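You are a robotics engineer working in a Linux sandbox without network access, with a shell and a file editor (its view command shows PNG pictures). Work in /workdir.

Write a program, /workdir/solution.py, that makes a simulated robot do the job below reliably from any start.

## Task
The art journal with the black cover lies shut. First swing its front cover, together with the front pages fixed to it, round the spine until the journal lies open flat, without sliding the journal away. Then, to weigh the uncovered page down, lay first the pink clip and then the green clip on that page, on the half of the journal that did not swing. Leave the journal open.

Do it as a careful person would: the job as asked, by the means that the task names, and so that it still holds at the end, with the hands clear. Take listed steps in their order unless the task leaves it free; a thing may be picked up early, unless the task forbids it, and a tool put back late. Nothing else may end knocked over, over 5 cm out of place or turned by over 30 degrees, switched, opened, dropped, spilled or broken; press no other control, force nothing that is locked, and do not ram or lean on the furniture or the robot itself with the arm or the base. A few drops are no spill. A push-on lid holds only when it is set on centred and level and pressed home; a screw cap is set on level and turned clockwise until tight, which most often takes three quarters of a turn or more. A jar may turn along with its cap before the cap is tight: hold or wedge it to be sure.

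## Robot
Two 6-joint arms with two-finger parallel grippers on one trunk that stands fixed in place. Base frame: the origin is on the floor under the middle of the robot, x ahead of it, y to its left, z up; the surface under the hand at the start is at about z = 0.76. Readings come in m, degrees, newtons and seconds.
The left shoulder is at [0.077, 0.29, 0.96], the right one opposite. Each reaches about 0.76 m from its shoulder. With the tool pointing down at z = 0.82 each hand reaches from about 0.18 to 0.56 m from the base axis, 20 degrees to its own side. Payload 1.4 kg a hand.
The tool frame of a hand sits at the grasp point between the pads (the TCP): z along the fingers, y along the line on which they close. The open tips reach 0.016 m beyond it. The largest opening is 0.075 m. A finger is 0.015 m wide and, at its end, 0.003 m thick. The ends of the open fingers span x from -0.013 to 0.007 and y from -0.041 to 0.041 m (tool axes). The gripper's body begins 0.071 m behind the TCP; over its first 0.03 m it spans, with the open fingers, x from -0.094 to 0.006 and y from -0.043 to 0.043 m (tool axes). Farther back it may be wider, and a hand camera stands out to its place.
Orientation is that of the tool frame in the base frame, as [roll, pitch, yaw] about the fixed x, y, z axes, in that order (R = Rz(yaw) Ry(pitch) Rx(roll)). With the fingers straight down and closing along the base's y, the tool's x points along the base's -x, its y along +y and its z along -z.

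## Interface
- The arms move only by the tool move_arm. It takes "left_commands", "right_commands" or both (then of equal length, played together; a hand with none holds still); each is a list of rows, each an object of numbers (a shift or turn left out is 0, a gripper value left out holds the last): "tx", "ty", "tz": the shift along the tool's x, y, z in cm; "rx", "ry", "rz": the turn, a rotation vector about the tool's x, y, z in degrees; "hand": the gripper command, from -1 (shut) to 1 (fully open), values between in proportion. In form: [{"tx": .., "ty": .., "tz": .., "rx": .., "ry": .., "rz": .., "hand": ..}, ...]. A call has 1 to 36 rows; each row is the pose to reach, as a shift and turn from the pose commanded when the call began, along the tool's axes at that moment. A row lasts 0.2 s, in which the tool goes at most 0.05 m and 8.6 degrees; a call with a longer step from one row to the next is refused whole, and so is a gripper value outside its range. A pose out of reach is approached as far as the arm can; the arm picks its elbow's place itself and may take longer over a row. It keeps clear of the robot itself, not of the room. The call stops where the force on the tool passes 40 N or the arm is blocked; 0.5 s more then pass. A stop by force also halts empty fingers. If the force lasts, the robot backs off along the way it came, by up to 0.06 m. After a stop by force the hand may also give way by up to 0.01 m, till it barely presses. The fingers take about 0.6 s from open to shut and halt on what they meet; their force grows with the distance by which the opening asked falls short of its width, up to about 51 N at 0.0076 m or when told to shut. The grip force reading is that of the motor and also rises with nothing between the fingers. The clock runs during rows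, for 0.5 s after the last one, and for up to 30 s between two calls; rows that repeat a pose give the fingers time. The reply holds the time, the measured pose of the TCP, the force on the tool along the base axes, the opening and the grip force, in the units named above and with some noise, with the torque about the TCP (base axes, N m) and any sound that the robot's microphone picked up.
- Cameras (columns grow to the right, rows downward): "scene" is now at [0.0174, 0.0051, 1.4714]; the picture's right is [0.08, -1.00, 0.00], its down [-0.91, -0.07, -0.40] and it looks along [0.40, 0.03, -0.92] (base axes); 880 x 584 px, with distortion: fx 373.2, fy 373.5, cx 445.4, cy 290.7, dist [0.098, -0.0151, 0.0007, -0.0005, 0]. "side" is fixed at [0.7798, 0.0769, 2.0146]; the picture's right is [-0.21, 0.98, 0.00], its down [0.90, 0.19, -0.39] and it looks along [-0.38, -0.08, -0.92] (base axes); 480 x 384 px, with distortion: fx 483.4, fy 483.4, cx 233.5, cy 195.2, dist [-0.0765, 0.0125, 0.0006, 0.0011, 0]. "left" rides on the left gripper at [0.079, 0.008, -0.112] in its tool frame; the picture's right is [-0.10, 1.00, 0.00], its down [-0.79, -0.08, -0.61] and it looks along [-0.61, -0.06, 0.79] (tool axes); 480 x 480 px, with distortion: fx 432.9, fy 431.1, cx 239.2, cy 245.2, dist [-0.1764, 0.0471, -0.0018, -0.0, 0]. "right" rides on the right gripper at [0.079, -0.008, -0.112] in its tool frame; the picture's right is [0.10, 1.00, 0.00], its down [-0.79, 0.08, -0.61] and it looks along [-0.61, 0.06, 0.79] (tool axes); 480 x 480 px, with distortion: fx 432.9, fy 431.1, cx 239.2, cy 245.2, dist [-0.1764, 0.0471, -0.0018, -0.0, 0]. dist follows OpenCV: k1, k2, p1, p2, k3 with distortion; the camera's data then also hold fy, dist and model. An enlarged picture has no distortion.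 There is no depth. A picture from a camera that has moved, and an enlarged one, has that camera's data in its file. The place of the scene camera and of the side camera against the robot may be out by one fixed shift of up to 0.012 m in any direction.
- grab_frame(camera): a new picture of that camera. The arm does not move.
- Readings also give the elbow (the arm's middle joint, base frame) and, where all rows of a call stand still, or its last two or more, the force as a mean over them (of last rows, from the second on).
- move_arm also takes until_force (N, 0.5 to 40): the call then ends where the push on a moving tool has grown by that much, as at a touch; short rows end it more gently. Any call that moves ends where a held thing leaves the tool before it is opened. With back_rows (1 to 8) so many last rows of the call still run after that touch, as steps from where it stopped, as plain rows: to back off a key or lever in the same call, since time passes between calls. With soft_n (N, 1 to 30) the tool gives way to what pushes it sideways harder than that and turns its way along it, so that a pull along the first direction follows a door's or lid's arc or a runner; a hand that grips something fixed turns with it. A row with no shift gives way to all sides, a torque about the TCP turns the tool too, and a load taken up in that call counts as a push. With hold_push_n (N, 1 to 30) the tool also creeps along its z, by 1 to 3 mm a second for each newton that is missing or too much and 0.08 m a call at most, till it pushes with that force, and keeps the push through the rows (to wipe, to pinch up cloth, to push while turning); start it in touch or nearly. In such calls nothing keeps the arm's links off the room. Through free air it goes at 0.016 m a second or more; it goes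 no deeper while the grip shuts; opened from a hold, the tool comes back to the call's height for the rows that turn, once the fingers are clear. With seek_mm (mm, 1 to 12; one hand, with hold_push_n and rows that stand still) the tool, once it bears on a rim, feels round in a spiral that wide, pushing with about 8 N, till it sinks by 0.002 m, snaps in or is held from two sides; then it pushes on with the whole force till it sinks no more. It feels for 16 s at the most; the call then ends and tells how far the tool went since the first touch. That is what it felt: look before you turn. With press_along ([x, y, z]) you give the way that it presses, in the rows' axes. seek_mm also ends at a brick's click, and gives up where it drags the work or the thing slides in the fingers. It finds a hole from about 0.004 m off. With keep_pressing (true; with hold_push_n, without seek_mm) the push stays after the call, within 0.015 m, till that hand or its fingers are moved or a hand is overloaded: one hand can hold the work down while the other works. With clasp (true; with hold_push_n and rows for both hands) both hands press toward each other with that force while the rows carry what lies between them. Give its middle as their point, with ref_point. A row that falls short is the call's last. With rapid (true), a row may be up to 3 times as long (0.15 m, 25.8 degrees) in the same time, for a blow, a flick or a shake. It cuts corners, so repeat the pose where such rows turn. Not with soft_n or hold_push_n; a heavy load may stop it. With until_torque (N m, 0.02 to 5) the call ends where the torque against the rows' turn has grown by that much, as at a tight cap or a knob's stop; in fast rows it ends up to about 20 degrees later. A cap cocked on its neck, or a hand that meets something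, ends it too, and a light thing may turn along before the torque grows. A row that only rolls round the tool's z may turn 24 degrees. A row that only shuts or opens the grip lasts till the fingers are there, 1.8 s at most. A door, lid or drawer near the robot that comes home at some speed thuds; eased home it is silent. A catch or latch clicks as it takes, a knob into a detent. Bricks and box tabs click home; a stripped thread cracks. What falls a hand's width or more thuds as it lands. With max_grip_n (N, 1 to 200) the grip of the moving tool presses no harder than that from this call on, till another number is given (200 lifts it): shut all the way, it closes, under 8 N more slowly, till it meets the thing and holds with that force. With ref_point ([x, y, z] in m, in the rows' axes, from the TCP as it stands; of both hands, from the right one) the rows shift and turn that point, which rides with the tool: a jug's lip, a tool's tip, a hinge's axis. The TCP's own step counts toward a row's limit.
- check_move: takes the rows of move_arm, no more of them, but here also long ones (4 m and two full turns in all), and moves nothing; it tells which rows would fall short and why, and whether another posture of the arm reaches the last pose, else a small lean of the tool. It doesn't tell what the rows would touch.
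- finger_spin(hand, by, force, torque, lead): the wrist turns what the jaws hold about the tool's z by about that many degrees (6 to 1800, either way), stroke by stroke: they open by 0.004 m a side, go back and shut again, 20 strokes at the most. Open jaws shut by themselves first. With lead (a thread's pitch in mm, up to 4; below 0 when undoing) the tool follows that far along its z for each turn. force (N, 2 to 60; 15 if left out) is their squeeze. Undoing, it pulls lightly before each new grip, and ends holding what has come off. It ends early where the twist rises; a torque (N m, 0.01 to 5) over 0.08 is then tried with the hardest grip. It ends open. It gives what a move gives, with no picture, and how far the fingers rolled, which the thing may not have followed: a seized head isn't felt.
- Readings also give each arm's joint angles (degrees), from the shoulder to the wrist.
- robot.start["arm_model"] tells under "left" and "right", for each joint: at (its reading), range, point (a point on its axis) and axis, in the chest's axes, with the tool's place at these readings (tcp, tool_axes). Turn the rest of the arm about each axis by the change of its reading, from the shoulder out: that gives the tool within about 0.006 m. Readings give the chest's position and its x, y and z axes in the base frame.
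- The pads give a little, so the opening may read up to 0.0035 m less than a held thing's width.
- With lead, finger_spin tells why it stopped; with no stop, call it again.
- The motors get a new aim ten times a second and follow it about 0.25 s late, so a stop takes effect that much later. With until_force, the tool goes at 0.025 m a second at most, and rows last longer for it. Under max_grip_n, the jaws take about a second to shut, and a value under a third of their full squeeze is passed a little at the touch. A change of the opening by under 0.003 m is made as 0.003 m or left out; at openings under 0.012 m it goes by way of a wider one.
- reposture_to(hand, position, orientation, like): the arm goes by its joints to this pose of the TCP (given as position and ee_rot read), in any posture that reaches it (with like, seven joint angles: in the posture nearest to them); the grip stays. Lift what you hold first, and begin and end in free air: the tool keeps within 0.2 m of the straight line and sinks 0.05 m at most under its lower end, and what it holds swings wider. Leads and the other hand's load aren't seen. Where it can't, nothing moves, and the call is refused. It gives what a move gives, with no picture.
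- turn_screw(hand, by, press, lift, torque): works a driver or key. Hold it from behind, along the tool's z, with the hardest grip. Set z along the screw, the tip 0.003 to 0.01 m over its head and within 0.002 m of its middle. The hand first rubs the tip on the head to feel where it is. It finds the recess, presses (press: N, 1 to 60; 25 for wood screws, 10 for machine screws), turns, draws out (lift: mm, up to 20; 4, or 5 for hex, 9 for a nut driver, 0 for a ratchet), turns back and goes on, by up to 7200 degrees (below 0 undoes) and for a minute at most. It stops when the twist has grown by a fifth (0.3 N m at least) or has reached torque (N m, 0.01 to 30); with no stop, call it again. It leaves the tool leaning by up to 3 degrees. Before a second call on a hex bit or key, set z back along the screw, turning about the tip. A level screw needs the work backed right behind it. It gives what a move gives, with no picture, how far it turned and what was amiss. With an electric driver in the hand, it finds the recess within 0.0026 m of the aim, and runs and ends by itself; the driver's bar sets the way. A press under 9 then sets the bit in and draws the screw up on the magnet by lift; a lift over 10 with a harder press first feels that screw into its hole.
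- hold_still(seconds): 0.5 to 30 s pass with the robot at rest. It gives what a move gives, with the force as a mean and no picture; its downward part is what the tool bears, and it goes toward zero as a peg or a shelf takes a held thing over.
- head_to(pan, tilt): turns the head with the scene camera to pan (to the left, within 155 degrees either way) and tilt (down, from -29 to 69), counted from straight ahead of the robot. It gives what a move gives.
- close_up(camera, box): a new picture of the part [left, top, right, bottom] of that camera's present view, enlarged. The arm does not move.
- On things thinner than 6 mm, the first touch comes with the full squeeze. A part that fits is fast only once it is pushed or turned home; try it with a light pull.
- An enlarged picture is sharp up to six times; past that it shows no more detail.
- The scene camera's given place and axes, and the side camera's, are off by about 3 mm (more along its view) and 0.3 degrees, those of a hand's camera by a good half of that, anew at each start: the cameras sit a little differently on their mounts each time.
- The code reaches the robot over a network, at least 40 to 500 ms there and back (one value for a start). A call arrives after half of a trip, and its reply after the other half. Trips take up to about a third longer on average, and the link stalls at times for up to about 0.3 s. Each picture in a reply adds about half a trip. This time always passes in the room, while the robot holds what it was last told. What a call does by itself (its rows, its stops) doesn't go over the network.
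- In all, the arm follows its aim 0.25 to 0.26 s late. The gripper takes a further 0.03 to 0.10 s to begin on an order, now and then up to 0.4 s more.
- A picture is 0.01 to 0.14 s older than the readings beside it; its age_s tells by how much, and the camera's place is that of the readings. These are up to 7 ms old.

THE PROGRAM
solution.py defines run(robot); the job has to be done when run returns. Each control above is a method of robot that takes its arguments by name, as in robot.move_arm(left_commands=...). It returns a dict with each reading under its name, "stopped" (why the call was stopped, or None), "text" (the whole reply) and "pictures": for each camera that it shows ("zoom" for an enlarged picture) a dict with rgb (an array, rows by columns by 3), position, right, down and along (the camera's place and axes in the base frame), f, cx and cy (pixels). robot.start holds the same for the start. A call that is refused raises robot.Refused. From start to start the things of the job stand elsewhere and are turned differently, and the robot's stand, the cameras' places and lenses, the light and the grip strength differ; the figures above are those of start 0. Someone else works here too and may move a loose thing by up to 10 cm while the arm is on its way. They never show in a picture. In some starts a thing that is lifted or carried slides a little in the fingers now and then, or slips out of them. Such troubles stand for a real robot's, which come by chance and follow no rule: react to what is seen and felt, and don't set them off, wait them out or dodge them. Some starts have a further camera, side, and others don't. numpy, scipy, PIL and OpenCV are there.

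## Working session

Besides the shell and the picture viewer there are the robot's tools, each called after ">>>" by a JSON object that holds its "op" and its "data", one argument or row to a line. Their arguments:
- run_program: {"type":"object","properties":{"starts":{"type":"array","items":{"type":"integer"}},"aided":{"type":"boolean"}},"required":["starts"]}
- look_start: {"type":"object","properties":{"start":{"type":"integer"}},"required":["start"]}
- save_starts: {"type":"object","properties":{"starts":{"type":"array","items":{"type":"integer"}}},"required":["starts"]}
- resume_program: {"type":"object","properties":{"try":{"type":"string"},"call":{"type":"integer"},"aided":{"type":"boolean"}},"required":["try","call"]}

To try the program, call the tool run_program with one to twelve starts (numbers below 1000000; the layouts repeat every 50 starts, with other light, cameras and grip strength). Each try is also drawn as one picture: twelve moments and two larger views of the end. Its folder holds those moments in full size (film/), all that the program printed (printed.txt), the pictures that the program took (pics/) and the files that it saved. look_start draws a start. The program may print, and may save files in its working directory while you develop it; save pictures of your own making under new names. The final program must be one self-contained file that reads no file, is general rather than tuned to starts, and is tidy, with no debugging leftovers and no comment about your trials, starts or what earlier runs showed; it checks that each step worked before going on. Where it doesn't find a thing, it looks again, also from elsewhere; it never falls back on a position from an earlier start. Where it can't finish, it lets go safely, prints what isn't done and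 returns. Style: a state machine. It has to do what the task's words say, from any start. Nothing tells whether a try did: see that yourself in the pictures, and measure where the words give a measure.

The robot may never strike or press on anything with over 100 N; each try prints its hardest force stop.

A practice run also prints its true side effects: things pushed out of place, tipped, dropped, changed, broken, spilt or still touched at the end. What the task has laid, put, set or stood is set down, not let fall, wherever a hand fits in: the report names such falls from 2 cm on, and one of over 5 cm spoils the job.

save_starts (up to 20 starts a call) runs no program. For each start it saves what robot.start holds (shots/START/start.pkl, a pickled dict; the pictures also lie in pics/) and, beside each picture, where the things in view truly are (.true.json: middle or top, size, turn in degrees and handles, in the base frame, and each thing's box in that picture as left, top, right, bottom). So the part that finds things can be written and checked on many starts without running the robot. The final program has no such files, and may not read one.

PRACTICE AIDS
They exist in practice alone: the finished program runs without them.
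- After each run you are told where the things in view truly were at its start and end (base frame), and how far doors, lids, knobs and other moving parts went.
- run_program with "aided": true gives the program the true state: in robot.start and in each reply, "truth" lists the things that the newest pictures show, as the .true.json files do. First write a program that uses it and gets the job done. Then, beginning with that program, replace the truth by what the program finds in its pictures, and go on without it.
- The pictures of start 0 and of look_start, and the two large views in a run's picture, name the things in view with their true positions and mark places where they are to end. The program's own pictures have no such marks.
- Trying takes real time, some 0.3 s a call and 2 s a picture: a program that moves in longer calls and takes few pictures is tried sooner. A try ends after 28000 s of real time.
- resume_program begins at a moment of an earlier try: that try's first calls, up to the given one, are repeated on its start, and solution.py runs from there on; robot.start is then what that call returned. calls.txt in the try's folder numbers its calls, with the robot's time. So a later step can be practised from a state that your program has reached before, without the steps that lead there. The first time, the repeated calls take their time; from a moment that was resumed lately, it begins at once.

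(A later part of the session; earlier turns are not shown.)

```bash
cd /workdir; cat src/c_see.py src/d_clip.py src/z_dev.py; ls runs; cat tools_list.py
```

```text
# ---------------------------------------------------------------- pictures

class Camera:
    def __init__(self, picture):
        axes = np.column_stack([picture["right"], picture["down"], picture["along"]])
        self.pose = Pose(picture["position"], Rotation.from_matrix(axes).as_matrix())
        self.matrix = np.array([[picture["f"], 0, picture["cx"]],
                                [0, picture.get("fy", picture["f"]), picture["cy"]], [0, 0, 1.0]])
        self.distortion = np.array(picture.get("dist", np.zeros(5)), float)
        self.rgb = cv2.GaussianBlur(np.asarray(picture["rgb"], np.float32), (0, 0), 0.8)
        self.size = np.array(self.rgb.shape[1::-1])
        self.hidden = np.zeros(self.rgb.shape[:2], np.uint8)

    def project(self, points):
        local = (np.reshape(points, (-1, 3)) - self.pose.p) @ self.pose.R
        x, y = np.clip(local[:, :2] / np.maximum(local[:, 2:], 1e-3), -2, 2).T
        k1, k2, p1, p2, k3 = self.distortion
        r2 = x * x + y * y
        bend = 1 + r2 * (k1 + r2 * (k2 + r2 * k3))
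        bent = np.column_stack([x * bend + 2 * p1 * x * y + p2 * (r2 + 2 * x * x),
                                y * bend + 2 * p2 * x * y + p1 * (r2 + 2 * y * y)])
        return bent * np.diag(self.matrix)[:2] + self.matrix[:2, 2]

    def rays(self, pixels):
        flat = cv2.undistortPoints(np.reshape(pixels, (-1, 1, 2)).astype(float), self.matrix, self.distortion)
        return np.column_stack([flat[:, 0], np.ones(len(flat))]) @ self.pose.R.T

    def at_height(self, pixels, z):
        rays = self.rays(pixels)
        return self.pose.p + rays * ((z - self.pose.p[2]) / np.minimum(rays[:, 2:], -1e-3))

    def pixel_size(self, point):
        """The width that a pixel covers at this point's distance."""
        return (point - self.pose.p) @ self.pose.R[:, 2] / self.matrix[0, 0]

    def shows(self, pixels):
        inside = ((pixels > 2) & (pixels < self.size - 3)).all(-1)
        return inside & (sample(self.hidden, pixels) == 0)

    def teal(self):
        return (self.rgb[..., 1:].min(2) - self.rgb[..., 0]) / (self.rgb.mean(2) + 15)


def sample(image, pixels):
    grid = np.reshape(pixels, (1, -1, 2)).astype(np.float32)
    values = cv2.remap(image, grid, None, cv2.INTER_LINEAR, borderMode=cv2.BORDER_REPLICATE)
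    return values.reshape(np.shape(pixels)[:-1] + image.shape[2:])


def blobs(mask, least):
    """The pixels (column, row) of each connected patch of a mask."""
    count, labels, stats, _ = cv2.connectedComponentsWithStats(mask.astype(np.uint8))
    return [np.argwhere(labels == n)[:, ::-1] for n in range(1, count) if stats[n, cv2.CC_STAT_AREA] >= least]


def climb(score, step):
    """The three numbers near zero that give the highest score, and that score."""
    result = minimize(lambda change: -score(change), np.zeros(3), method="Nelder-Mead",
                      options={"initial_simplex": step * np.eye(4, 3), "xatol": 0.15, "fatol": 0.002})
    return result.x, -result.fun


def tab_spots(camera):
    """The middle pixels of the teal patches that might be the tab."""
    return [patch.mean(0) for patch in blobs(camera.teal() > 0.12, 15)]


# ---------------------------------------------------------------- the journal

class Outline:
    """Points on the edges of the front cover and its tab, in the cover's frame."""

    def __init__(self):
        (spine, fore), half, top = COVER_X, HALF_LENGTH, COVER_TOP
        edges = [((spine, 0.008 - half, top), (spine, half - 0.008, top), (-1, 0, 0), 20),
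                 ((fore, 0.016 - half, top), (fore, half - 0.016, top), (1, 0, 0), 20),
                 ((spine + 0.008, -half, top), (fore - 0.016, -half, top), (0, -1, 0), 14),
                 ((spine + 0.012, half, top), (fore - 0.03, half, top), (0, 1, 0), 10),
                 ((TAB_END, TAB_Y[0] + 0.002, TAB_Z), (TAB_END, TAB_Y[1] - 0.002, TAB_Z), (1, 0, 0), 6),
                 ((TAB_END - 0.013, TAB_Y[0], TAB_Z), (TAB_END - 0.002, TAB_Y[0], TAB_Z), (0, -1, 0), 5),
                 ((TAB_END - 0.013, TAB_Y[1], TAB_Z), (TAB_END - 0.002, TAB_Y[1], TAB_Z), (0, 1, 0), 5)]
        counts = [edge[3] for edge in edges]
        self.points = np.vstack([np.linspace(a, b, count) for a, b, _, count in edges])
        self.outward = np.repeat([edge[2] for edge in edges], counts, axis=0).astype(float)
        self.edge = np.repeat(np.arange(len(edges)), counts)
        self.on_tab = self.edge >= 4

    def find_edges(self, camera, teal, pose, reach):
        """Scan outward across each edge; gives point numbers, found pixels and the edges' normals."""
        pixels = camera.project(pose(self.points))
        along = camera.project(pose(self.points + 1e-3 * np.cross(UP, self.outward))) - pixels
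        along /= np.linalg.norm(along, axis=1, keepdims=True)
        normals = along[:, ::-1] * [1, -1]
        scales = (normals * (camera.project(pose(self.points + 1e-3 * self.outward)) - pixels)).sum(1) * 1e3
        normals *= np.sign(scales)[:, None]
        numbers, found = [], []
        for n, on_tab in enumerate(self.on_tab):
            span = np.clip(abs(scales[n]) * (min(reach, 0.006) if on_tab else reach), 4, 80) + 3
            line = pixels[n] + np.arange(-span, span, 0.5)[:, None] * normals[n]
            shown = camera.shows(line)
            if shown.sum() < 10:
                continue
            band = line[:, None] + np.arange(-2, 3)[:, None] * along[n]
            colours, first = sample(camera.rgb, band).mean(1), int(np.argmax(shown))
            if on_tab:
                tint = sample(teal, band).mean(1)
                first = int(np.argmax(tint[:len(tint) // 2]))
                beyond = (tint < tint[first] / 2) & (tint[first] > 0.1)
            else:
                cover = colours[first:first + 6].mean(0)
                grey = np.ptp(cover) < 0.35 * cover.mean()
                beyond = grey & (np.linalg.norm(colours - cover, axis=1) > 0.3 * cover.mean() + 4)
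            if not beyond[first:].any():
                continue
            slope = np.linalg.norm(np.gradient(colours, axis=0), axis=1)
            near = max(0, first + int(np.argmax(beyond[first:])) - 3)
            peak = near + int(np.argmax(slope[near:near + 7]))
            if 3 <= peak < len(line) - 3 and shown[peak - 3:peak + 3].all():
                weights = slope[peak - 2:peak + 3] - slope[peak - 2:peak + 3].min() + 1e-6
                numbers.append(n)
                found.append(weights @ line[peak - 2:peak + 3] / weights.sum())
        return np.array(numbers, int), np.reshape(found, (-1, 2)), normals[numbers]

    def fit(self, camera, guess, doubt, reach):
        """The cover's pose near a guess, or None. doubt: how far it may shift, tip (rad) and turn (rad)."""
        teal, change = camera.teal(), np.zeros(6)
        stiffness = 0.5 / np.array([doubt[0]] * 3 + [doubt[1]] * 2 + [doubt[2]])

        def changed(change):
            return Pose.placing(TAB_MIDDLE, guess(TAB_MIDDLE) + change[:3], turn(change[3:]) @ guess.R)

        def misses(change):
            across = ((camera.project(changed(change)(self.points[numbers])) - found) * normals).sum(1)
            return np.r_[across, change * stiffness]

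        for reach in (reach, 0.6 * reach, min(0.6 * reach, 0.006), 0.003, 0.002):
            numbers, found, normals = self.find_edges(camera, teal, changed(change), reach)
            if len(numbers) < 15:
                return None
            result = least_squares(misses, change, loss="soft_l1" if reach > 0.01 else "cauchy",
                                   f_scale=max(0.7, 150 * reach), x_scale=[1e-3] * 3 + [1e-2] * 3)
            change = result.x
        good = np.bincount(self.edge[numbers[np.abs(result.fun[:-6]) < 1.2]], minlength=7)
        if good[:2].min() < 5 or good[4:].sum() < 6 or good.sum() < 0.7 * len(numbers):
            return None
        return changed(change)


OUTLINE = Outline()


def guess_journal(camera):
    """Poses of a shut journal, best first: a dark, even, grey rectangle next to a teal tab."""
    grid = np.array([(x, y, COVER_TOP) for x in np.linspace(0.01, 0.128, 8) for y in np.linspace(-0.1, 0.1, 11)])
    rim = (OUTLINE.points + 0.006 * OUTLINE.outward)[~OUTLINE.on_tab]
    guesses = []
    for spot in tab_spots(camera):
        tab = camera.at_height(spot, HINGE_Z + TAB_Z)[0]
        options = []
        for heading in range(0, 360, 3):
            pose = Pose.placing(TAB_MIDDLE, tab, turn_about(UP, heading))
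            inside = sample(camera.rgb, camera.project(pose(grid)))
            cover = np.median(inside, axis=0)
            scale = cover.mean() + 10
            uneven = np.minimum(np.linalg.norm(inside - cover, axis=1) / scale, 1).mean()
            around = sample(camera.rgb, camera.project(pose(rim))) - cover
            contrast = np.minimum(np.linalg.norm(around, axis=1) / scale, 0.8).mean()
            options.append((contrast - 2 * uneven - np.ptp(cover) / scale, pose))
        guesses.append(max(options, key=lambda option: option[0]))
    return [pose for score, pose in sorted(guesses, key=lambda guess: -guess[0]) if score > -0.3]


def sight_journal(camera, expected, doubt, reach):
    """The shut journal's pose in a hand's picture, starting from the tab nearest to its expected place."""
    tab = expected(TAB_MIDDLE)
    pixel = camera.project(tab)[0]
    for spot in sorted(tab_spots(camera), key=lambda spot: np.linalg.norm(spot - pixel))[:2]:
        swing = turn(np.cross(unit(tab - camera.pose.p), unit(camera.rays(spot)[0])))
        swung = Pose.placing(camera.pose.p, camera.pose.p, swing) @ expected
        for guess in (swung, expected.shifted(swung(TAB_MIDDLE) - tab)):
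            pose = OUTLINE.fit(camera, guess, doubt, reach)
            if pose is not None:
                return pose
    return None



def tab_angle(camera, journal):
    """How far the cover has swung, going by its tab, or None if the tab is not on its arc."""
    angles = np.arange(-5, 100)
    arc = np.array([cover_pose(journal, angle)(TAB_MIDDLE) for angle in angles])
    found = []
    for spot in tab_spots(camera):
        misses = np.linalg.norm(np.cross(arc - camera.pose.p, unit(camera.rays(spot)[0])), axis=1)
        found.append((misses.min(), angles[misses.argmin()]))
    miss, angle = min(found, default=(np.inf, None))
    return angle if miss < 0.015 else None


def spread_rim(margin):
    """Points on the four sides of the open journal, this far outside its pages."""
    x, y, along = PAGE_WIDTH + margin, HALF_LENGTH + margin, np.linspace(-0.88, 0.88, 20)
    sides = [np.column_stack([np.full(20, sign * x), along * HALF_LENGTH]) for sign in (1, -1)]
    sides += [np.column_stack([along * PAGE_WIDTH, np.full(20, sign * y)]) for sign in (1, -1)]
    flat = np.vstack(sides)
    return np.column_stack([flat, np.minimum(flat[:, 0], 0) * np.sin(np.radians(FLAT_OPEN - 180))])


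def find_open_journal(camera):
    """The pose of a journal that lies open flat (a light rectangle with the tab beyond it), or None."""
    paper = cv2.morphologyEx(camera.rgb.min(2), cv2.MORPH_CLOSE, np.ones((5, 5)))
    open_tab = turn_about([0, -1, 0], FLAT_OPEN) @ TAB_MIDDLE
    wide, narrow = ((spread_rim(-margin), spread_rim(margin)) for margin in (0.008, 0.004))

    def contrast(pose, rims):
        inside, outside = (sample(paper, camera.project(pose(rim))) for rim in rims)
        return np.clip((inside - outside) / (np.median(inside) + 10), -0.4, 0.4)

    def moved(pose, change):
        return pose @ Pose([change[0] / 1000, change[1] / 1000, 0], turn_about(UP, change[2] / 2))

    for spot in tab_spots(camera):
        tab = camera.at_height(spot, HINGE_Z + open_tab[2])[0]
        guesses = (Pose.placing(open_tab, tab, turn_about(UP, heading)) for heading in range(0, 360, 2))
        guess = max(guesses, key=lambda pose: contrast(pose, wide).mean())
        if contrast(guess, wide).mean() < 0.15:
            continue
        pose = moved(guess, climb(lambda change: contrast(moved(guess, change), narrow).mean(), 3.0)[0])
        sides = np.median(contrast(pose, narrow).reshape(4, -1), axis=1)
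        if sides.min() > 0.08 and np.linalg.norm(pose(open_tab) - tab) < 0.012:
            return pose
    return None


def journal_points(journal, is_open):
    """Points on the top of the unswung half and on the tab, for keeping the fingers off them."""
    top = 0.0 if is_open else COVER_TOP
    grid = [(x, y, top) for x in np.linspace(0, 0.138, 24) for y in np.linspace(-0.11, 0.11, 37)]
    return journal(grid if is_open else np.vstack([grid, OUTLINE.points[OUTLINE.on_tab]]))


def on_page(journal, points, margin=0.0):
    """Whether all of the points are over the unswung half, at least this far from its edges."""
    x, y, _ = journal.inverse()(np.reshape(points, (-1, 3))).T
    return bool(np.all((x > margin) & (x < PAGE_WIDTH - margin) & (np.abs(y) < HALF_LENGTH - margin)))


# ---------------------------------------------------------------- the clips

class Clip:
    """A clip lying on its lower plate or on its side. Its frame: origin beneath its middle, x to its mouth."""
    THICKNESS = 0.003
    STATIONS = np.array([-31.5, -29.5, -24, -16, -5, 6, 20, 26.5, 30.5, 32.5]) / 1000
    HALF_WIDTHS = np.array([2, 5.5, 8.3, 8.2, 6, 6.7, 10, 9, 6, 1.5]) / 1000
    ON_ITS_SIDE = Pose.placing([0, 0, 0.009], [0, 0, 0.01], turn_about([1, 0, 0], 90) @ turn_about([0, 1, 0], -11))

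    def __init__(self, pose, on_its_side=False):
        self.pose, self.on_its_side = pose, on_its_side
        rim = np.column_stack([self.STATIONS, self.HALF_WIDTHS, np.zeros(10)])
        plate = np.vstack([rim, rim[::-1] * [1, -1, 1]])
        jaw = Pose([0.001, 0, 0.0175], turn_about([0, 1, 0], 22))(plate)
        post = np.array([(-0.009, 0, 0), (-0.003, 0, 0), (-0.003, 0, 0.018), (-0.009, 0, 0.02)])
        faces = [plate + UP * 0.001, jaw, post + [0, 0.003, 0], post - [0, 0.003, 0]]
        self.faces = [self.ON_ITS_SIDE(face) for face in faces] if on_its_side else faces

    @property
    def points(self):
        return self.pose(np.vstack(self.faces))

    def draw(self, camera, pose, corner, shape):
        """The clip's silhouette at a pose, in the part of the picture that begins at a corner."""
        picture = np.zeros(shape, np.uint8)
        pixels = np.round((camera.project(pose(np.vstack(self.faces))) - corner) * 16).astype(np.int32)
        stroke = max(1, round(self.THICKNESS / camera.pixel_size(pose.p) - 1))
        for outline in np.split(pixels, np.cumsum([len(face) for face in self.faces[:-1]])):
            cv2.fillPoly(picture, [outline], 1, shift=4)
            cv2.polylines(picture, [outline], True, 1, stroke, shift=4)
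        return picture > 0

    def fit(self, camera, patch):
        """Slide and turn the clip until it covers a patch of pixels; gives their overlap (0 to 1)."""
        border = int(0.03 / camera.pixel_size(self.pose.p))
        low, high = np.maximum(patch.min(0) - border, 0), np.minimum(patch.max(0) + border, camera.size)
        visible = camera.hidden[low[1]:high[1], low[0]:high[0]] == 0
        wanted = np.zeros_like(visible)
        wanted[patch[:, 1] - low[1], patch[:, 0] - low[0]] = True

        def moved(change):
            return self.pose @ Pose([change[0] / 1000, change[1] / 1000, 0], turn_about(UP, 2 * change[2]))

        def overlap(change):
            drawn = self.draw(camera, moved(change), low, visible.shape) & visible
            return np.count_nonzero(drawn & wanted) / np.count_nonzero(drawn | wanted)

        for step in (5.0, 1.5):
            change, score = climb(overlap, step)
            self.pose = moved(change)
        return score


def clip_tint(camera, colour):
    red, green, blue = np.moveaxis(camera.rgb, 2, 0)
    if colour == "pink":
        tint = np.minimum(red - green, 3 * (blue - green)) / 2.5
    else:
        tint = green - np.maximum(red, blue)
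    return tint / (camera.rgb.mean(2) + 15)


def find_clip(camera, colour, journal):
    """The clip of this colour in a picture, or None."""
    tint = clip_tint(camera, colour) * (camera.hidden == 0)
    coloured = cv2.morphologyEx((tint > CLIP_TINTS[colour]).astype(np.uint8), cv2.MORPH_CLOSE, np.ones((5, 5)))
    found = []
    for patch in blobs(coloured & (camera.hidden == 0), 60):
        ground = camera.at_height(patch[::len(patch) // 400 + 1], DESK_Z + 0.012)
        floor = HINGE_Z if on_page(journal, ground.mean(0)) else DESK_Z
        ground = camera.at_height(patch[::len(patch) // 400 + 1], floor + 0.012)
        middle = np.r_[ground.mean(0)[:2], floor]
        within = all(low < value < high for value, (low, high) in zip(middle, WORK_AREA))
        area = len(patch) * camera.pixel_size(middle) ** 2
        if not within or not 3e-4 < area < 3e-3 or np.percentile(tint[patch[:, 1], patch[:, 0]], 85) < 0.22:
            continue
        axis = heading_of(np.linalg.eigh(np.cov(ground[:, :2].T))[1][:, 1])
        for on_its_side in (False, True):
            for heading in (axis, axis + 180):
                clip = Clip(Pose(middle, turn_about(UP, heading)), on_its_side)
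                found.append((clip.fit(camera, patch) - 0.03 * on_its_side, clip))
    score, clip = max(found, key=lambda entry: entry[0], default=(0, None))
    return clip if score > 0.6 else None

import pickle, traceback, re
class Spy:
    def __init__(s, robot):
        s.r = robot; s.start = robot.start; s.Refused = robot.Refused; s.log = [('start', {}, robot.start)]; s.n = 0; s.old = {}; s.T = {}; s.t = 0
    def __getattr__(s, name):
        def call(**kw):
            r = getattr(s.r, name)(**kw); s.n += 1
            s.log.append((name, kw, r)); s.t = r.get('time', s.t)
            if r.get('stopped'): print('  #', s.n, 'STOP', r['stopped'])
            for l in r['text'].split('\n'):
                if not re.match(r'(left|right|time|chest|head|taken|[\d.]+ times|$)', l): print('  #', s.n, 'TEXT', l[:200])
            if 'truth' in r:
                for t in r.get('truth', []):
                    s.T[t['name']] = t
                    if t['name'] in ('journal front pages', 'written journal page', 'blank journal page'): v = (t['now'], t['pivot']) if 'front' in t['name'] else round(t['now'])
                    elif t['name'] in ('pink clip', 'green clip'): v = (t['centre'], t['yaw'], t['tilt'])
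                    else: continue
                    if s.old.get(t['name'], 0) != v and (r.get('pictures') or 'journal' in t['name'] or r.get('stopped')): print('  #', s.n, t['name'].split()[0], v); s.old[t['name']] = v
            return r
        return call
def mm(v): return np.round(np.asarray(v) * 1000, 1)
def run(robot):
    spy = Spy(robot)
    def wrap(name):
        f = getattr(Job, name)
        def g(self, *a):
            print(f'[{spy.n} t{spy.t:.0f}] {name}')
            r = f(self, *a)
            if name == 'calibrate':
                for h in (self.left, self.right): print('  cal', np.degrees(h.errors[:6]).round(1), mm(h.errors[6:]))
            if name == 'plan_opening': print('  skew', self.skew, self.slant)
            if name == 'plan_move': print('  move', self.colour, self.lean, mm(self.journal.inverse()(self.spot)))
            if name in ('hook', 'lift'): print('  tip', mm(self.near_journal.inverse()(self.right.pose(HOOK_TIP))), 'tabshift', mm(self.journal.inverse()(self.near_journal(TAB_MIDDLE)) - TAB_MIDDLE), self.angle)
            if name == 'pick':
                c = self.clips[self.colour]; t = spy.T.get(self.colour + ' clip')
                print('  width', self.right.width, 'tip in clip', mm(c.pose.inverse()(self.right.pose([TIP_X + 0.003, 0, TIP_Z]))), 'side', c.on_its_side, 'err', t and mm(c.pose.p - t['centre'])[:2])
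                if PEEK: self.right.look()
            return r
        g.__name__ = name
        setattr(Job, name, g)
    for name in 'survey calibrate plan_opening hook lift take_over lay_open plan_move pick carry free_left lower_cover put_down back_off search'.split(): wrap(name)
    lg = Job.let_go
    def let_go(self):
        print('  release: width', self.right.width, 'tip z', mm(self.right.pose([TIP_X + 0.003, 0, TIP_Z])[2] - HINGE_Z))
        if PEEK: self.right.look()
        lg(self)
    Job.let_go = let_go
    try: Job(spy).run()
    except Exception: print(traceback.format_exc())
    pickle.dump(spy.log, open('log.pkl', 'wb'))
PEEK = True
003_start0
004_start0
005_start0
005_start1
006_start0
007_start0
008_start0
008_start1
008_start9
009_start9
010_start1
010_start9
import json,pickle,sys,glob,os
import numpy as np
def truth(i):
    T={}
    for c in ['scene','left','right','side']:
        f=f'shots/{i}/pics/000_{c}.true.json'
        if os.path.exists(f):
            for t in json.load(open(f))['things']:
                T.setdefault(t['name'],t)
    return T
if __name__=='__main__':
  for i in range(50):
    if not os.path.exists(f'shots/{i}'): continue
    T=truth(i); s=pickle.load(open(f'shots/{i}/start.pkl','rb'))
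    j=T['art journal'];f=T['journal front pages'];p=T['pink clip'];g=T['green clip']
    print(i,'J',j['centre'],j['size'],j['yaw'],'P',p['centre'],p['yaw'],p['size'],'G',g['centre'],g['yaw'],g['size'],list(s['pictures']),s['head pan, tilt'], s['pictures']['scene']['position'])
```

>>> {"op": "run_program", "data": {
  "starts": [1,9,21],
  "aided": true
}}

```text
start 1: the program ran to its end; ended at 1016 s after 525 calls; force stops 0; side effects: none; picture: runs/011_start1/film.png
truly, at the start (base frame, m): journal front pages middle [0.602, 0.009, 0.777], turned to -0.0 degrees (shut 0.0, open 183.0); pink clip middle [0.532, -0.152, 0.768], turned -160.0 degrees; art journal middle [0.604, 0.006, 0.767], turned -135.0 degrees; green clip middle [0.438, -0.199, 0.768], turned -26.0 degrees; green clip jaw middle [0.441, -0.201, 0.778], turned to -0.0 degrees (shut 0.0, open 34.0); pink clip jaw middle [0.53, -0.153, 0.778], turned to -0.0 degrees (shut 0.0, open 34.0); pen cap middle [0.507, -0.315, 0.769], turned -175.0 degrees; written journal page middle [0.603, 0.01, 0.773], turned to -0.0 degrees (shut 0.0, open 181.0); ballpoint pen middle [0.575, -0.308, 0.768], turned -175.0 degrees; blank journal page middle [0.603, 0.01, 0.773], turned to -0.0 degrees (shut 0.0, open 181.0); kraft art board middle [0.337, -0.486, 0.761], turned -42.0 degrees
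truly, at the end (base frame, m): journal front pages middle [0.724, 0.135, 0.767], turned to 182.1 degrees (shut 0.0, open 183.0); pink clip middle [0.658, -0.003, 0.782], turned -154.0 degrees; art journal middle [0.635, 0.032, 0.767], turned -132.0 degrees; green clip middle [0.602, 0.054, 0.781], turned 33.0 degrees; kraft art board middle [0.337, -0.486, 0.761], turned -42.0 degrees; wooden stamp middle [0.237, -0.619, 0.773], turned -138.0 degrees; pen cap middle [0.507, -0.315, 0.769], turned -175.0 degrees; paint towel middle [0.545, -0.445, 0.774], its own corners [[0.576, -0.337, 0.766], [0.565, -0.339, 0.772], [0.555, -0.332, 0.776], [0.58, -0.342, 0.783]], 27% lying open; wooden stamp middle [0.29, -0.672, 0.773], turned -131.0 degrees; wooden stamp middle [0.223, -0.704, 0.773], turned -129.0 degrees; ballpoint pen middle [0.575, -0.308, 0.768], turned -175.0 degrees; heat tool middle [0.477, -0.689, 0.784], turned 163.0 degrees; wooden stamp middle [0.276, -0.757, 0.773], turned -143.0 degrees
truly, parts that move: journal front pages turns from 0 (shut) to 183 (open) degrees: -0 at the start, -0 to 182.1 on the way, 182.1 at the end; green clip jaw turns from 0 (shut) to 34 (open) degrees: -0 at the start, -0 to -0 on the way, -0 at the end; pink clip jaw turns from 0 (shut) to 34 (open) degrees: -0 at the start, -0 to -0 on the way, -0 at the end; written journal page turns from 0 (shut) to 181 (open) degrees: -0 at the start, -0 to -0 on the way, -0 at the end; blank journal page turns from 0 (shut) to 181 (open) degrees: -0 at the start, -0 to -0 on the way, -0 at the end; stamp case lid turns from 0 (shut) to 175 (open) degrees: -0 at the start, -0 to -0 on the way, -0 at the end
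8, 0.074, 0.774])
  # 406 journal (17.6, [0.67, 0.076, 0.774])
  # 408 journal (29.3, [0.67, 0.076, 0.774])
  # 409 journal (37.4, [0.67, 0.076, 0.774])
  # 410 TEXT heard: thud
  # 410 journal (-0.0, [0.67, 0.076, 0.774])
Trouble in lift: the cover is not up
[412 t785] lower_cover
[413 t785] back_off
[415 t790] survey
[419 t801] calibrate
  cal [-2.3 -0.6  0.3 -0.8  0.7 -5. ] [ -7.8 -21.7  -0.4]
  cal [ 0.8  0.1 -0.2  0.2  0.7 -4.4] [11.7 -0.4 -2.2]
[431 t824] plan_opening
  skew 0 25
[431 t824] hook
  # 441 journal (-0.0, [0.674, 0.081, 0.774])
  # 442 journal (-0.0, [0.677, 0.083, 0.774])
  # 443 journal (-0.0, [0.678, 0.084, 0.774])
Trouble in hook: the right arm stopped: it fell short
[444 t849] back_off
Trouble in back_off: the right arm stopped: it fell short
[445 t851] survey
[449 t862] calibrate
  cal [-2.3 -0.5  0.2 -0.8  0.7 -5. ] [ -8.  -21.8  -0.2]
  cal [ 0.7  0.1 -0.2  0.2  0.7 -4.4] [11.8 -0.1 -2.2]
[461 t886] plan_opening
  skew 0 25
[461 t886] hook
  tip [146.5 -12.4  -7.7] tabshift [4.5 5.  0.9] 19
[471 t908] lift
  # 473 journal (6.5, [0.679, 0.084, 0.774])
  # 474 journal (17.9, [0.679, 0.085, 0.774])
  # 476 journal (29.9, [0.68, 0.085, 0.774])
  # 477 journal (40.8, [0.68, 0.085, 0.774])
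  # 478 journal (47.7, [0.68, 0.085, 0.774])
  tip [ 97.1 -12.9 114.3] tabshift [4.5 5.  0.9] 48
[479 t919] take_over
  # 480 journal (47.8, [0.68, 0.085, 0.774])
  # 483 journal (41.4, [0.68, 0.085, 0.774])
[484 t927] lay_open
  # 485 journal (41.2, [0.68, 0.085, 0.774])
  # 486 journal (163.1, [0.68, 0.085, 0.774])
  # 487 journal (172.3, [0.68, 0.085, 0.774])
  # 488 journal (182.1, [0.68, 0.085, 0.774])
[489 t947] survey
[491 t951] plan_move
  move pink 45 [82. 40.  0.]
[491 t951] pick
  width 0.0152 tip in clip [-6.4  0.2  7.4] side False err [7.9 0.7]
  # 499 pink ([0.533, -0.151, 0.769], -160.0, 0)
[499 t964] carry
  release: width 0.0152 tip z 9.8
  # 504 pink ([0.659, -0.002, 0.782], -154.0, 0)
  # 506 journal (182.1, [0.679, 0.085, 0.774])
[506 t978] survey
  # 508 pink ([0.658, -0.002, 0.782], -154.0, 1)
[508 t983] plan_move
  move green 39 [ 82. -40.   0.]
[508 t983] pick
  width 0.0162 tip in clip [2.6 0.6 3.9] side False err [ 7.8 -0.4]
  # 516 green ([0.439, -0.199, 0.768], -25.0, 0)
[516 t995] carry
  release: width 0.0158 tip z 7.1
  # 521 green ([0.603, 0.054, 0.782], 33.0, 3)
[523 t1010] survey
  # 525 pink ([0.658, -0.003, 0.782], -154.0, 1)
  # 525 green ([0.602, 0.054, 0.781], 33.0, 1)
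The journal is open, both clips are on it.

start 9: the program ran to its end; ended at 162 s after 98 calls; force stops 0; side effects: none; picture: runs/011_start9/film.png
truly, at the start (base frame, m): journal front pages middle [0.532, 0.009, 0.777], turned to -0.0 degrees (shut 0.0, open 183.0); pink clip middle [0.334, -0.024, 0.768], turned 80.0 degrees; art journal middle [0.533, 0.006, 0.767], turned -135.0 degrees; green clip middle [0.484, -0.082, 0.768], turned -38.0 degrees; pink clip jaw middle [0.334, -0.021, 0.778], turned to -0.0 degrees (shut 0.0, open 34.0); green clip jaw middle [0.486, -0.084, 0.778], turned to -0.0 degrees (shut 0.0, open 34.0); written journal page middle [0.533, 0.01, 0.773], turned to -0.0 degrees (shut 0.0, open 181.0); blank journal page middle [0.533, 0.01, 0.773], turned to -0.0 degrees (shut 0.0, open 181.0); pen cap middle [0.436, -0.315, 0.769], turned -175.0 degrees; ballpoint pen middle [0.504, -0.308, 0.768], turned -175.0 degrees
truly, at the end (base frame, m): journal front pages middle [0.629, 0.107, 0.767], turned to 182.1 degrees (shut 0.0, open 183.0); pink clip middle [0.554, -0.026, 0.782], turned 26.0 degrees; art journal middle [0.535, 0.008, 0.767], turned -135.0 degrees; green clip middle [0.498, 0.03, 0.781], turned 35.0 degrees; kraft art board middle [0.267, -0.486, 0.761], turned -42.0 degrees; pen cap middle [0.436, -0.315, 0.769], turned -175.0 degrees; paint towel middle [0.474, -0.445, 0.774], its own corners [[0.505, -0.337, 0.766], [0.495, -0.339, 0.772], [0.484, -0.332, 0.776], [0.509, -0.342, 0.783]], 27% lying open; ballpoint pen middle [0.504, -0.308, 0.768], turned -175.0 degrees; wooden stamp middle [0.219, -0.672, 0.773], turned -131.0 degrees; heat tool middle [0.406, -0.689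, 0.784], turned 163.0 degrees; cling stamp middle [0.66, -0.454, 0.769], turned -135.0 degrees
truly, parts that move: journal front pages turns from 0 (shut) to 183 (open) degrees: -0 at the start, -0 to 182.1 on the way, 182.1 at the end; pink clip jaw turns from 0 (shut) to 34 (open) degrees: -0 at the start, -0 to -0 on the way, -0 at the end; green clip jaw turns from 0 (shut) to 34 (open) degrees: -0 at the start, -0 to 0.6 on the way, -0 at the end; written journal page turns from 0 (shut) to 181 (open) degrees: -0 at the start, -0 to -0 on the way, -0 at the end; blank journal page turns from 0 (shut) to 181 (open) degrees: -0 at the start, -0 to -0 on the way, -0 at the end
[0 t0] survey
  # 1 journal (-0.0, [0.58, 0.057, 0.774])
  # 4 pink ([0.334, -0.024, 0.768], 80.0, 0)
  # 4 green ([0.484, -0.082, 0.768], -38.0, 0)
[6 t6] calibrate
  cal [-1.3  0.8 -0.3  1.1  1.4  0.4] [ 13.3 -11.9   1.4]
  cal [-0.6  0.4 -0.5  1.   0.4 -3.3] [16.4  4.4  1.6]
[18 t26] plan_opening
  skew None None
[18 t26] plan_move
  move green 15 [300.1  19.9 -10.8]
[18 t26] pick
  width 0.0174 tip in clip [-3.6  1.5  2.8] side False err [16.4 -3.2]
  # 26 green ([0.484, -0.081, 0.768], -37.0, 0)
[26 t38] carry
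  release: width 0.0174 tip z -11.4
  # 31 green ([0.385, -0.169, 0.768], 21.0, 0)
[33 t50] survey
[36 t52] plan_opening
  skew 0 25
[36 t52] hook
  tip [145.8 -12.1  -7.3] tabshift [-1.  -0.8  4.3] None
[44 t69] lift
  # 46 journal (7.6, [0.58, 0.057, 0.774])
  # 47 journal (18.7, [0.582, 0.058, 0.774])
  # 48 journal (18.8, [0.582, 0.058, 0.774])
  # 49 journal (28.8, [0.582, 0.058, 0.774])
  # 50 journal (36.5, [0.582, 0.058, 0.774])
  # 51 journal (49.2, [0.582, 0.058, 0.774])
  tip [ 93.8 -14.2 116.5] tabshift [-1.  -0.8  4.3] 50
[52 t78] take_over
  # 54 journal (49.3, [0.582, 0.058, 0.774])
  # 56 journal (42.1, [0.582, 0.058, 0.774])
[57 t85] lay_open
  # 59 journal (162.7, [0.582, 0.059, 0.774])
  # 60 journal (170.3, [0.582, 0.059, 0.774])
  # 61 journal (182.1, [0.581, 0.059, 0.774])
[62 t104] survey
[64 t107] plan_move
  move pink 21 [82. 40.  0.]
[64 t107] pick
  width 0.0182 tip in clip [ 0.2 -1.8  4. ] side False err [16.   6.7]
  # 72 pink ([0.334, -0.024, 0.768], 79.0, 0)
[72 t119] carry
  release: width 0.0179 tip z 4.3
  # 77 pink ([0.554, -0.026, 0.782], 26.0, 1)
[79 t130] survey
[81 t135] plan_move
  move green 18 [ 82. -40.   0.]
[81 t135] pick
  width 0.0171 tip in clip [-2.4  0.4  2.5] side False err [16.8  1.2]
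[89 t145] carry
  release: width 0.0171 tip z 2.8
  # 94 green ([0.498, 0.03, 0.781], 35.0, 0)
[96 t157] survey
  # 98 green ([0.498, 0.03, 0.781], 35.0, 1)
The journal is open, both clips are on it.

start 21: the program ran to its end; ended at 155 s after 87 calls; force stops 0; side effects: none; picture: runs/011_start21/film.png
truly, at the start (base frame, m): journal front pages middle [0.461, 0.009, 0.777], turned to -0.0 degrees (shut 0.0, open 183.0); pink clip middle [0.292, -0.115, 0.768], turned 62.0 degrees; art journal middle [0.462, 0.007, 0.767], turned -135.0 degrees; green clip middle [0.317, -0.003, 0.768], turned 93.0 degrees; pink clip jaw middle [0.293, -0.112, 0.778], turned to -0.0 degrees (shut 0.0, open 34.0); green clip jaw middle [0.317, 0.0, 0.778], turned to -0.0 degrees (shut 0.0, open 34.0); pen cap middle [0.365, -0.315, 0.769], turned -175.0 degrees; ballpoint pen middle [0.433, -0.308, 0.768], turned -175.0 degrees; written journal page middle [0.462, 0.01, 0.773], turned to -0.0 degrees (shut 0.0, open 181.0); blank journal page middle [0.462, 0.01, 0.773], turned to -0.0 degrees (shut 0.0, open 181.0); paint towel middle [0.404, -0.445, 0.774], its own corners [[0.435, -0.337, 0.766], [0.424, -0.339, 0.772], [0.413, -0.331, 0.776], [0.438, -0.342, 0.783]], 27% lying open; kraft art board middle [0.196, -0.486, 0.761], turned -42.0 degrees
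truly, at the end (base frame, m): journal front pages middle [0.559, 0.106, 0.767], turned to 182.1 degrees (shut 0.0, open 183.0); pink clip middle [0.486, -0.021, 0.782], turned 33.0 degrees; art journal middle [0.463, 0.008, 0.767], turned -135.0 degrees; green clip middle [0.427, 0.031, 0.781], turned 41.0 degrees; paint towel middle [0.404, -0.445, 0.774], its own corners [[0.435, -0.337, 0.766], [0.424, -0.339, 0.772], [0.413, -0.331, 0.776], [0.438, -0.342, 0.783]], 27% lying open; pen cap middle [0.365, -0.315, 0.769], turned -175.0 degrees; kraft art board middle [0.196, -0.486, 0.761], turned -42.0 degrees; ballpoint pen middle [0.433, -0.308, 0.768], turned -175.0 degrees; heat tool switch middle [0.361, -0.697, 0.812], slid to 0.0 (shut 0.0, open 0.012); heat tool middle [0.336, -0.689, 0.784], turned 163.0 degrees; wooden stamp middle [0.096, -0.619, 0.773], turned -138.0 degrees; wooden stamp middle [0.149, -0.672, 0.773], turned -131.0 degrees; cling stamp middle [0.589, -0.454, 0.769], turned -135.0 degrees; stamp case lid middle [0.608, -0.538, 0.784], turned to -0.0 degrees (shut 0.0, open 175.0); heart stamp set middle [0.629, -0.508, 0.789], turned -133.0 degrees; stamp case middle [0.608, -0.537, 0.773], turned -136.0 degrees
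truly, parts that move: journal front pages turns from 0 (shut) to 183 (open) degrees: -0 at the start, -0 to 182.1 on the way, 182.1 at the end; pink clip jaw turns from 0 (shut) to 34 (open) degrees: -0 at the start, -0 to -0 on the way, -0 at the end; green clip jaw turns from 0 (shut) to 34 (open) degrees: -0 at the start, -0 to -0 on the way, -0 at the end; written journal page turns from 0 (shut) to 181 (open) degrees: -0 at the start, -0 to -0 on the way, -0 at the end; blank journal page turns from 0 (shut) to 181 (open) degrees: -0 at the start, -0 to -0 on the way, -0 at the end; heat tool switch slides from 0 (shut) to 12 (open) mm: 0 at the start, 0 to 0 on the way, 0 at the end; stamp case lid turns from 0 (shut) to 175 (open) degrees: -0 at the start, -0 to -0 on the way, -0 at the end
[0 t0] survey
  # 1 journal (-0.0, [0.509, 0.057, 0.774])
  # 4 pink ([0.292, -0.115, 0.768], 62.0, 0)
  # 4 green ([0.317, -0.003, 0.768], 93.0, 0)
[6 t6] calibrate
  cal [-1.8  0.8 -0.4  3.9  0.6 -2.1] [14.7 -8.8  1.9]
  cal [-0.4  0.9 -0.7  3.6  0.8 -3.4] [16.8  5.1  2.2]
[18 t26] plan_opening
  skew 0 31
[18 t26] hook
  tip [147.6 -11.8  -6.1] tabshift [ 2.5 -3.   4.1] None
[25 t43] lift
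  # 26 journal (0.2, [0.509, 0.057, 0.774])
  # 27 journal (6.9, [0.51, 0.057, 0.773])
  # 28 journal (19.6, [0.511, 0.058, 0.774])
  # 29 green ([0.318, -0.001, 0.768], 93.0, 0)
  # 30 journal (28.4, [0.511, 0.058, 0.774])
  # 31 journal (36.5, [0.511, 0.058, 0.774])
  # 32 journal (47.7, [0.511, 0.058, 0.774])
  tip [ 94.3 -14.5 112.2] tabshift [ 2.5 -3.   4.1] 49
[33 t53] take_over
  # 34 journal (47.8, [0.511, 0.058, 0.774])
  # 35 journal (47.9, [0.511, 0.058, 0.774])
  # 37 journal (40.5, [0.511, 0.058, 0.774])
[38 t60] lay_open
  # 39 journal (40.4, [0.511, 0.058, 0.774])
  # 40 journal (164.6, [0.511, 0.058, 0.774])
  # 41 journal (171.1, [0.511, 0.058, 0.774])
  # 42 journal (182.1, [0.51, 0.058, 0.774])
[43 t79] survey
[45 t82] plan_move
  move pink 15 [82. 40.  0.]
[45 t82] pick
  # 49 pink ([0.331, -0.08, 0.768], 65.0, 0)
Trouble in pick: the pink clip is not where it was
[49 t88] put_down
[49 t88] back_off
[51 t92] survey
[53 t96] plan_move
  move pink 15 [82. 40.  0.]
[53 t96] pick
  width 0.0186 tip in clip [-3.1  4.2  2.7] side False err [9.6 7.3]
  # 61 pink ([0.328, -0.078, 0.768], 68.0, 0)
[61 t109] carry
  release: width 0.0176 tip z 3.3
  # 66 pink ([0.486, -0.021, 0.782], 33.0, 0)
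[68 t121] survey
  # 70 pink ([0.486, -0.021, 0.782], 33.0, 1)
[70 t125] plan_move
  move green 15 [ 82. -40.   0.]
[70 t125] pick
  width 0.0182 tip in clip [-2.9 -0.9  5.4] side False err [ 3.6 10.3]
[78 t138] carry
  release: width 0.0182 tip z 3.9
  # 83 green ([0.427, 0.031, 0.781], 41.0, 1)
[85 t151] survey
The journal is open, both clips are on it.
```

```bash
cd /workdir; grep -v -E "pink \(|green \(" runs/011_start1/printed.txt | head -230
```

```text
[0 t0] survey
  # 1 journal (-0.0, [0.65, 0.057, 0.774])
[6 t7] calibrate
  cal [-0.3 -0.1 -0.3 -0.5  1.3 -3.2] [-0.6 -6.   0.1]
  cal [ 0.4  0.3 -0.2 -0.2  0.4 -4.7] [ 9.3  0.7 -0.1]
[18 t32] plan_opening
  skew 0 25
[18 t32] hook
  tip [146.5 -10.3  -6.9] tabshift [5.5 5.3 1.4] None
[28 t53] lift
Trouble in lift: the cover is not up
[33 t58] lower_cover
[34 t58] back_off
[38 t67] survey
[42 t77] calibrate
  cal [-0.7 -0.2 -0.3 -0.5  1.2 -3.5] [-2.1 -9.1 -0.1]
  cal [ 0.5  0.2 -0.  -0.2  0.6 -4.7] [ 9.9  0.7 -0.3]
[54 t101] plan_opening
  skew 0 25
[54 t101] hook
  tip [147.1 -11.7  -7.3] tabshift [5.6 4.2 1.3] None
[64 t123] lift
  # 66 journal (6.4, [0.651, 0.057, 0.774])
  # 67 journal (18.0, [0.651, 0.058, 0.774])
  # 68 journal (18.1, [0.651, 0.058, 0.774])
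  # 69 journal (29.7, [0.651, 0.058, 0.774])
  # 70 journal (37.5, [0.651, 0.058, 0.774])
  # 71 TEXT heard: thud
  # 71 journal (-0.0, [0.651, 0.058, 0.774])
Trouble in lift: the cover is not up
[73 t134] lower_cover
[74 t134] back_off
[76 t139] survey
[80 t150] calibrate
  cal [-1.  -0.3 -0.2 -0.5  1.1 -3.8] [ -3.1 -11.4  -0.3]
  cal [ 0.6  0.2  0.1 -0.2  0.6 -4.6] [10.3  0.5 -0.5]
[92 t174] plan_opening
  skew 0 25
[92 t174] hook
  # 102 journal (-0.0, [0.652, 0.058, 0.774])
  tip [145.1 -11.4  -5.1] tabshift [5.8 4.8 1.2] 19
[104 t197] lift
  # 106 TEXT heard: thud
Trouble in lift: the cover is not up
[109 t203] lower_cover
[110 t203] back_off
[114 t212] survey
[118 t222] calibrate
  cal [-1.2 -0.4  0.  -0.6  1.  -4.1] [ -4.  -13.5  -0.4]
  cal [ 0.6  0.1  0.2 -0.2  0.7 -4.6] [10.4  0.6 -0.6]
[130 t247] plan_opening
  skew 0 25
[130 t247] hook
  # 140 journal (-0.0, [0.653, 0.059, 0.774])
  tip [146.8 -11.1  -5.1] tabshift [5.4 3.  0.8] 19
[141 t270] lift
  # 143 journal (7.0, [0.653, 0.059, 0.774])
  # 144 journal (18.0, [0.654, 0.06, 0.774])
  # 145 journal (18.1, [0.654, 0.06, 0.774])
  # 146 journal (28.9, [0.654, 0.06, 0.774])
  # 147 journal (38.3, [0.654, 0.06, 0.774])
  # 148 TEXT heard: thud
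  # 148 journal (-0.0, [0.654, 0.06, 0.774])
Trouble in lift: the cover is not up
[150 t281] lower_cover
[151 t281] back_off
[153 t286] survey
[157 t296] calibrate
  cal [-1.4 -0.5  0.1 -0.6  1.  -4.2] [ -4.5 -15.1  -0.6]
  cal [ 0.7  0.1  0.1 -0.2  0.7 -4.5] [10.7  0.1 -0.8]
[169 t320] plan_opening
  skew 0 25
[169 t320] hook
  tip [145.4 -11.8  -6.8] tabshift [5.9 5.2 1.5] 19
[179 t342] lift
  # 181 journal (6.4, [0.654, 0.06, 0.774])
  # 182 journal (17.3, [0.655, 0.061, 0.774])
  # 183 journal (17.8, [0.655, 0.061, 0.774])
  # 184 journal (29.5, [0.655, 0.061, 0.774])
  # 185 journal (36.8, [0.655, 0.061, 0.774])
  # 186 TEXT heard: thud
  # 186 journal (-0.0, [0.655, 0.061, 0.774])
Trouble in lift: the cover is not up
[188 t354] lower_cover
[189 t354] back_off
[191 t359] survey
[195 t370] calibrate
  cal [-1.6 -0.6  0.2 -0.7  0.9 -4.4] [ -5.2 -16.4  -0.6]
  cal [ 0.7  0.1  0.  -0.1  0.7 -4.5] [11.  -0.3 -1. ]
[207 t394] plan_opening
  skew 0 25
[207 t394] hook
  tip [146.4 -10.2  -6. ] tabshift [5.2 4.7 0.3] 19
[216 t414] lift
  # 218 journal (6.7, [0.656, 0.062, 0.774])
  # 219 journal (16.9, [0.657, 0.062, 0.774])
  # 220 journal (17.0, [0.657, 0.062, 0.774])
  # 221 journal (29.3, [0.657, 0.062, 0.774])
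  # 222 journal (37.7, [0.657, 0.062, 0.774])
  # 223 TEXT heard: thud
  # 223 journal (-0.0, [0.657, 0.062, 0.774])
Trouble in lift: the cover is not up
[225 t426] lower_cover
[226 t426] back_off
[228 t431] survey
[232 t442] calibrate
  cal [-1.7 -0.6  0.4 -0.7  0.9 -4.5] [ -5.5 -17.4  -0.6]
  cal [ 0.7  0.1 -0.  -0.   0.7 -4.5] [11.3 -0.4 -1.4]
[244 t466] plan_opening
  skew 0 25
[244 t466] hook
  # 254 journal (-0.0, [0.657, 0.063, 0.774])
  tip [145.9 -12.2  -5.6] tabshift [5.  5.1 1. ] 19
[256 t490] lift
  # 258 journal (6.0, [0.657, 0.063, 0.774])
  # 259 journal (17.6, [0.658, 0.064, 0.774])
  # 261 journal (29.9, [0.659, 0.064, 0.774])
  # 262 journal (38.3, [0.659, 0.064, 0.774])
  # 263 TEXT heard: thud
  # 263 journal (-0.0, [0.659, 0.064, 0.774])
Trouble in lift: the cover is not up
[265 t501] lower_cover
[266 t501] back_off
[268 t507] survey
[272 t517] calibrate
  cal [-2.  -0.7  0.5 -0.8  0.8 -4.7] [ -6.4 -19.4  -0.7]
  cal [ 0.8  0.1 -0.   0.   0.7 -4.5] [11.6 -0.5 -1.7]
[284 t541] plan_opening
  skew 0 25
[284 t541] hook
  # 294 journal (-0.0, [0.662, 0.067, 0.774])
  # 295 journal (-0.0, [0.664, 0.07, 0.774])
  # 296 journal (-0.0, [0.665, 0.072, 0.774])
Trouble in hook: the fingertip has not got under the tab
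[297 t566] back_off
[301 t573] survey
[305 t584] calibrate
  cal [-2.1 -0.7  0.4 -0.8  0.8 -4.8] [ -6.9 -20.4  -0.7]
  cal [ 0.8  0.  -0.   0.1  0.7 -4.4] [11.7 -0.5 -1.8]
[317 t608] plan_opening
  skew 0 25
[317 t608] hook
  # 327 journal (-0.0, [0.666, 0.072, 0.774])
  tip [146.1 -12.2  -5. ] tabshift [4.8 4.6 0.7] 19
[328 t630] lift
  # 330 journal (7.7, [0.666, 0.073, 0.774])
  # 331 journal (16.6, [0.667, 0.073, 0.774])
  # 332 journal (16.7, [0.667, 0.073, 0.774])
  # 333 journal (29.2, [0.667, 0.074, 0.774])
  # 334 journal (38.2, [0.667, 0.074, 0.774])
  # 335 TEXT heard: thud
  # 335 journal (-0.0, [0.667, 0.074, 0.774])
Trouble in lift: the cover is not up
[337 t642] lower_cover
[338 t642] back_off
[340 t647] survey
[344 t658] calibrate
  cal [-2.1 -0.7  0.4 -0.8  0.8 -4.9] [ -7.3 -20.9  -0.7]
  cal [ 0.8  0.  -0.1  0.1  0.7 -4.4] [11.8 -0.6 -2. ]
[356 t681] plan_opening
  skew 0 25
[356 t681] hook
  tip [145.2 -11.6  -6.2] tabshift [4.5 5.2 0.7] 18
[366 t703] lift
  # 368 journal (-0.0, [0.668, 0.074, 0.774])
Trouble in lift: the cover is not up
[371 t708] lower_cover
[372 t708] back_off
[376 t717] survey
[380 t728] calibrate
  cal [-2.2 -0.6  0.3 -0.8  0.8 -5. ] [ -7.5 -21.3  -0.6]
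  cal [ 0.8  0.1 -0.2  0.2  0.7 -4.4] [11.9 -0.7 -2.2]
[392 t751] plan_opening
  skew 0 25
[392 t751] hook
  tip [146.6 -12.2  -7.3] tabshift [4.6 5.4 0.8] 18
[403 t773] lift
  # 405 journal (5.7, [0.668, 0.074, 0.774])
  # 406 journal (17.6, [0.67, 0.076, 0.774])
  # 408 journal (29.3, [0.67, 0.076, 0.774])
  # 409 journal (37.4, [0.67, 0.076, 0.774])
  # 410 TEXT heard: thud
  # 410 journal (-0.0, [0.67, 0.076, 0.774])
Trouble in lift: the cover is not up
[412 t785] lower_cover
[413 t785] back_off
[415 t790] survey
[419 t801] calibrate
  cal [-2.3 -0.6  0.3 -0.8  0.7 -5. ] [ -7.8 -21.7  -0.4]
  cal [ 0.8  0.1 -0.2  0.2  0.7 -4.4] [11.7 -0.4 -2.2]
[431 t824] plan_opening
  skew 0 25
[431 t824] hook
  # 441 journal (-0.0, [0.674, 0.081, 0.774])
  # 442 journal (-0.0, [0.677, 0.083, 0.774])
  # 443 journal (-0.0, [0.678, 0.084, 0.774])
Trouble in hook: the right arm stopped: it fell short
[444 t849] back_off
Trouble in back_off: the right arm stopped: it fell short
[445 t851] survey
[449 t862] calibrate
  cal [-2.3 -0.5  0.2 -0.8  0.7 -5. ] [ -8.  -21.8  -0.2]
  cal [ 0.7  0.1 -0.2  0.2  0.7 -4.4] [11.8 -0.1 -2.2]
[461 t886] plan_opening
  skew 0 25
[461 t886] hook
  tip [146.5 -12.4  -7.7] tabshift [4.5 5.  0.9] 19
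[471 t908] lift
  # 473 journal (6.5, [0.679, 0.084, 0.774])
  # 474 journal (17.9, [0.679, 0.085, 0.774])
  # 476 journal (29.9, [0.68, 0.085, 0.774])
  # 477 journal (40.8, [0.68, 0.085, 0.774])
  # 478 journal (47.7, [0.68, 0.085, 0.774])
  tip [ 97.1 -12.9 114.3] tabshift [4.5 5.  0.9] 48
[479 t919] take_over
  # 480 journal (47.8, [0.68, 0.085, 0.774])
  # 483 journal (41.4, [0.68, 0.085, 0.774])
[484 t927] lay_open
  # 485 journal (41.2, [0.68, 0.085, 0.774])
  # 486 journal (163.1, [0.68, 0.085, 0.774])
  # 487 journal (172.3, [0.68, 0.085, 0.774])
  # 488 journal (182.1, [0.68, 0.085, 0.774])
[489 t947] survey
[491 t951] plan_move
  move pink 45 [82. 40.  0.]
[491 t951] pick
  width 0.0152 tip in clip [-6.4  0.2  7.4] side False err [7.9 0.7]
[499 t964] carry
  release: width 0.0152 tip z 9.8
  # 506 journal (182.1, [0.679, 0.085, 0.774])
```

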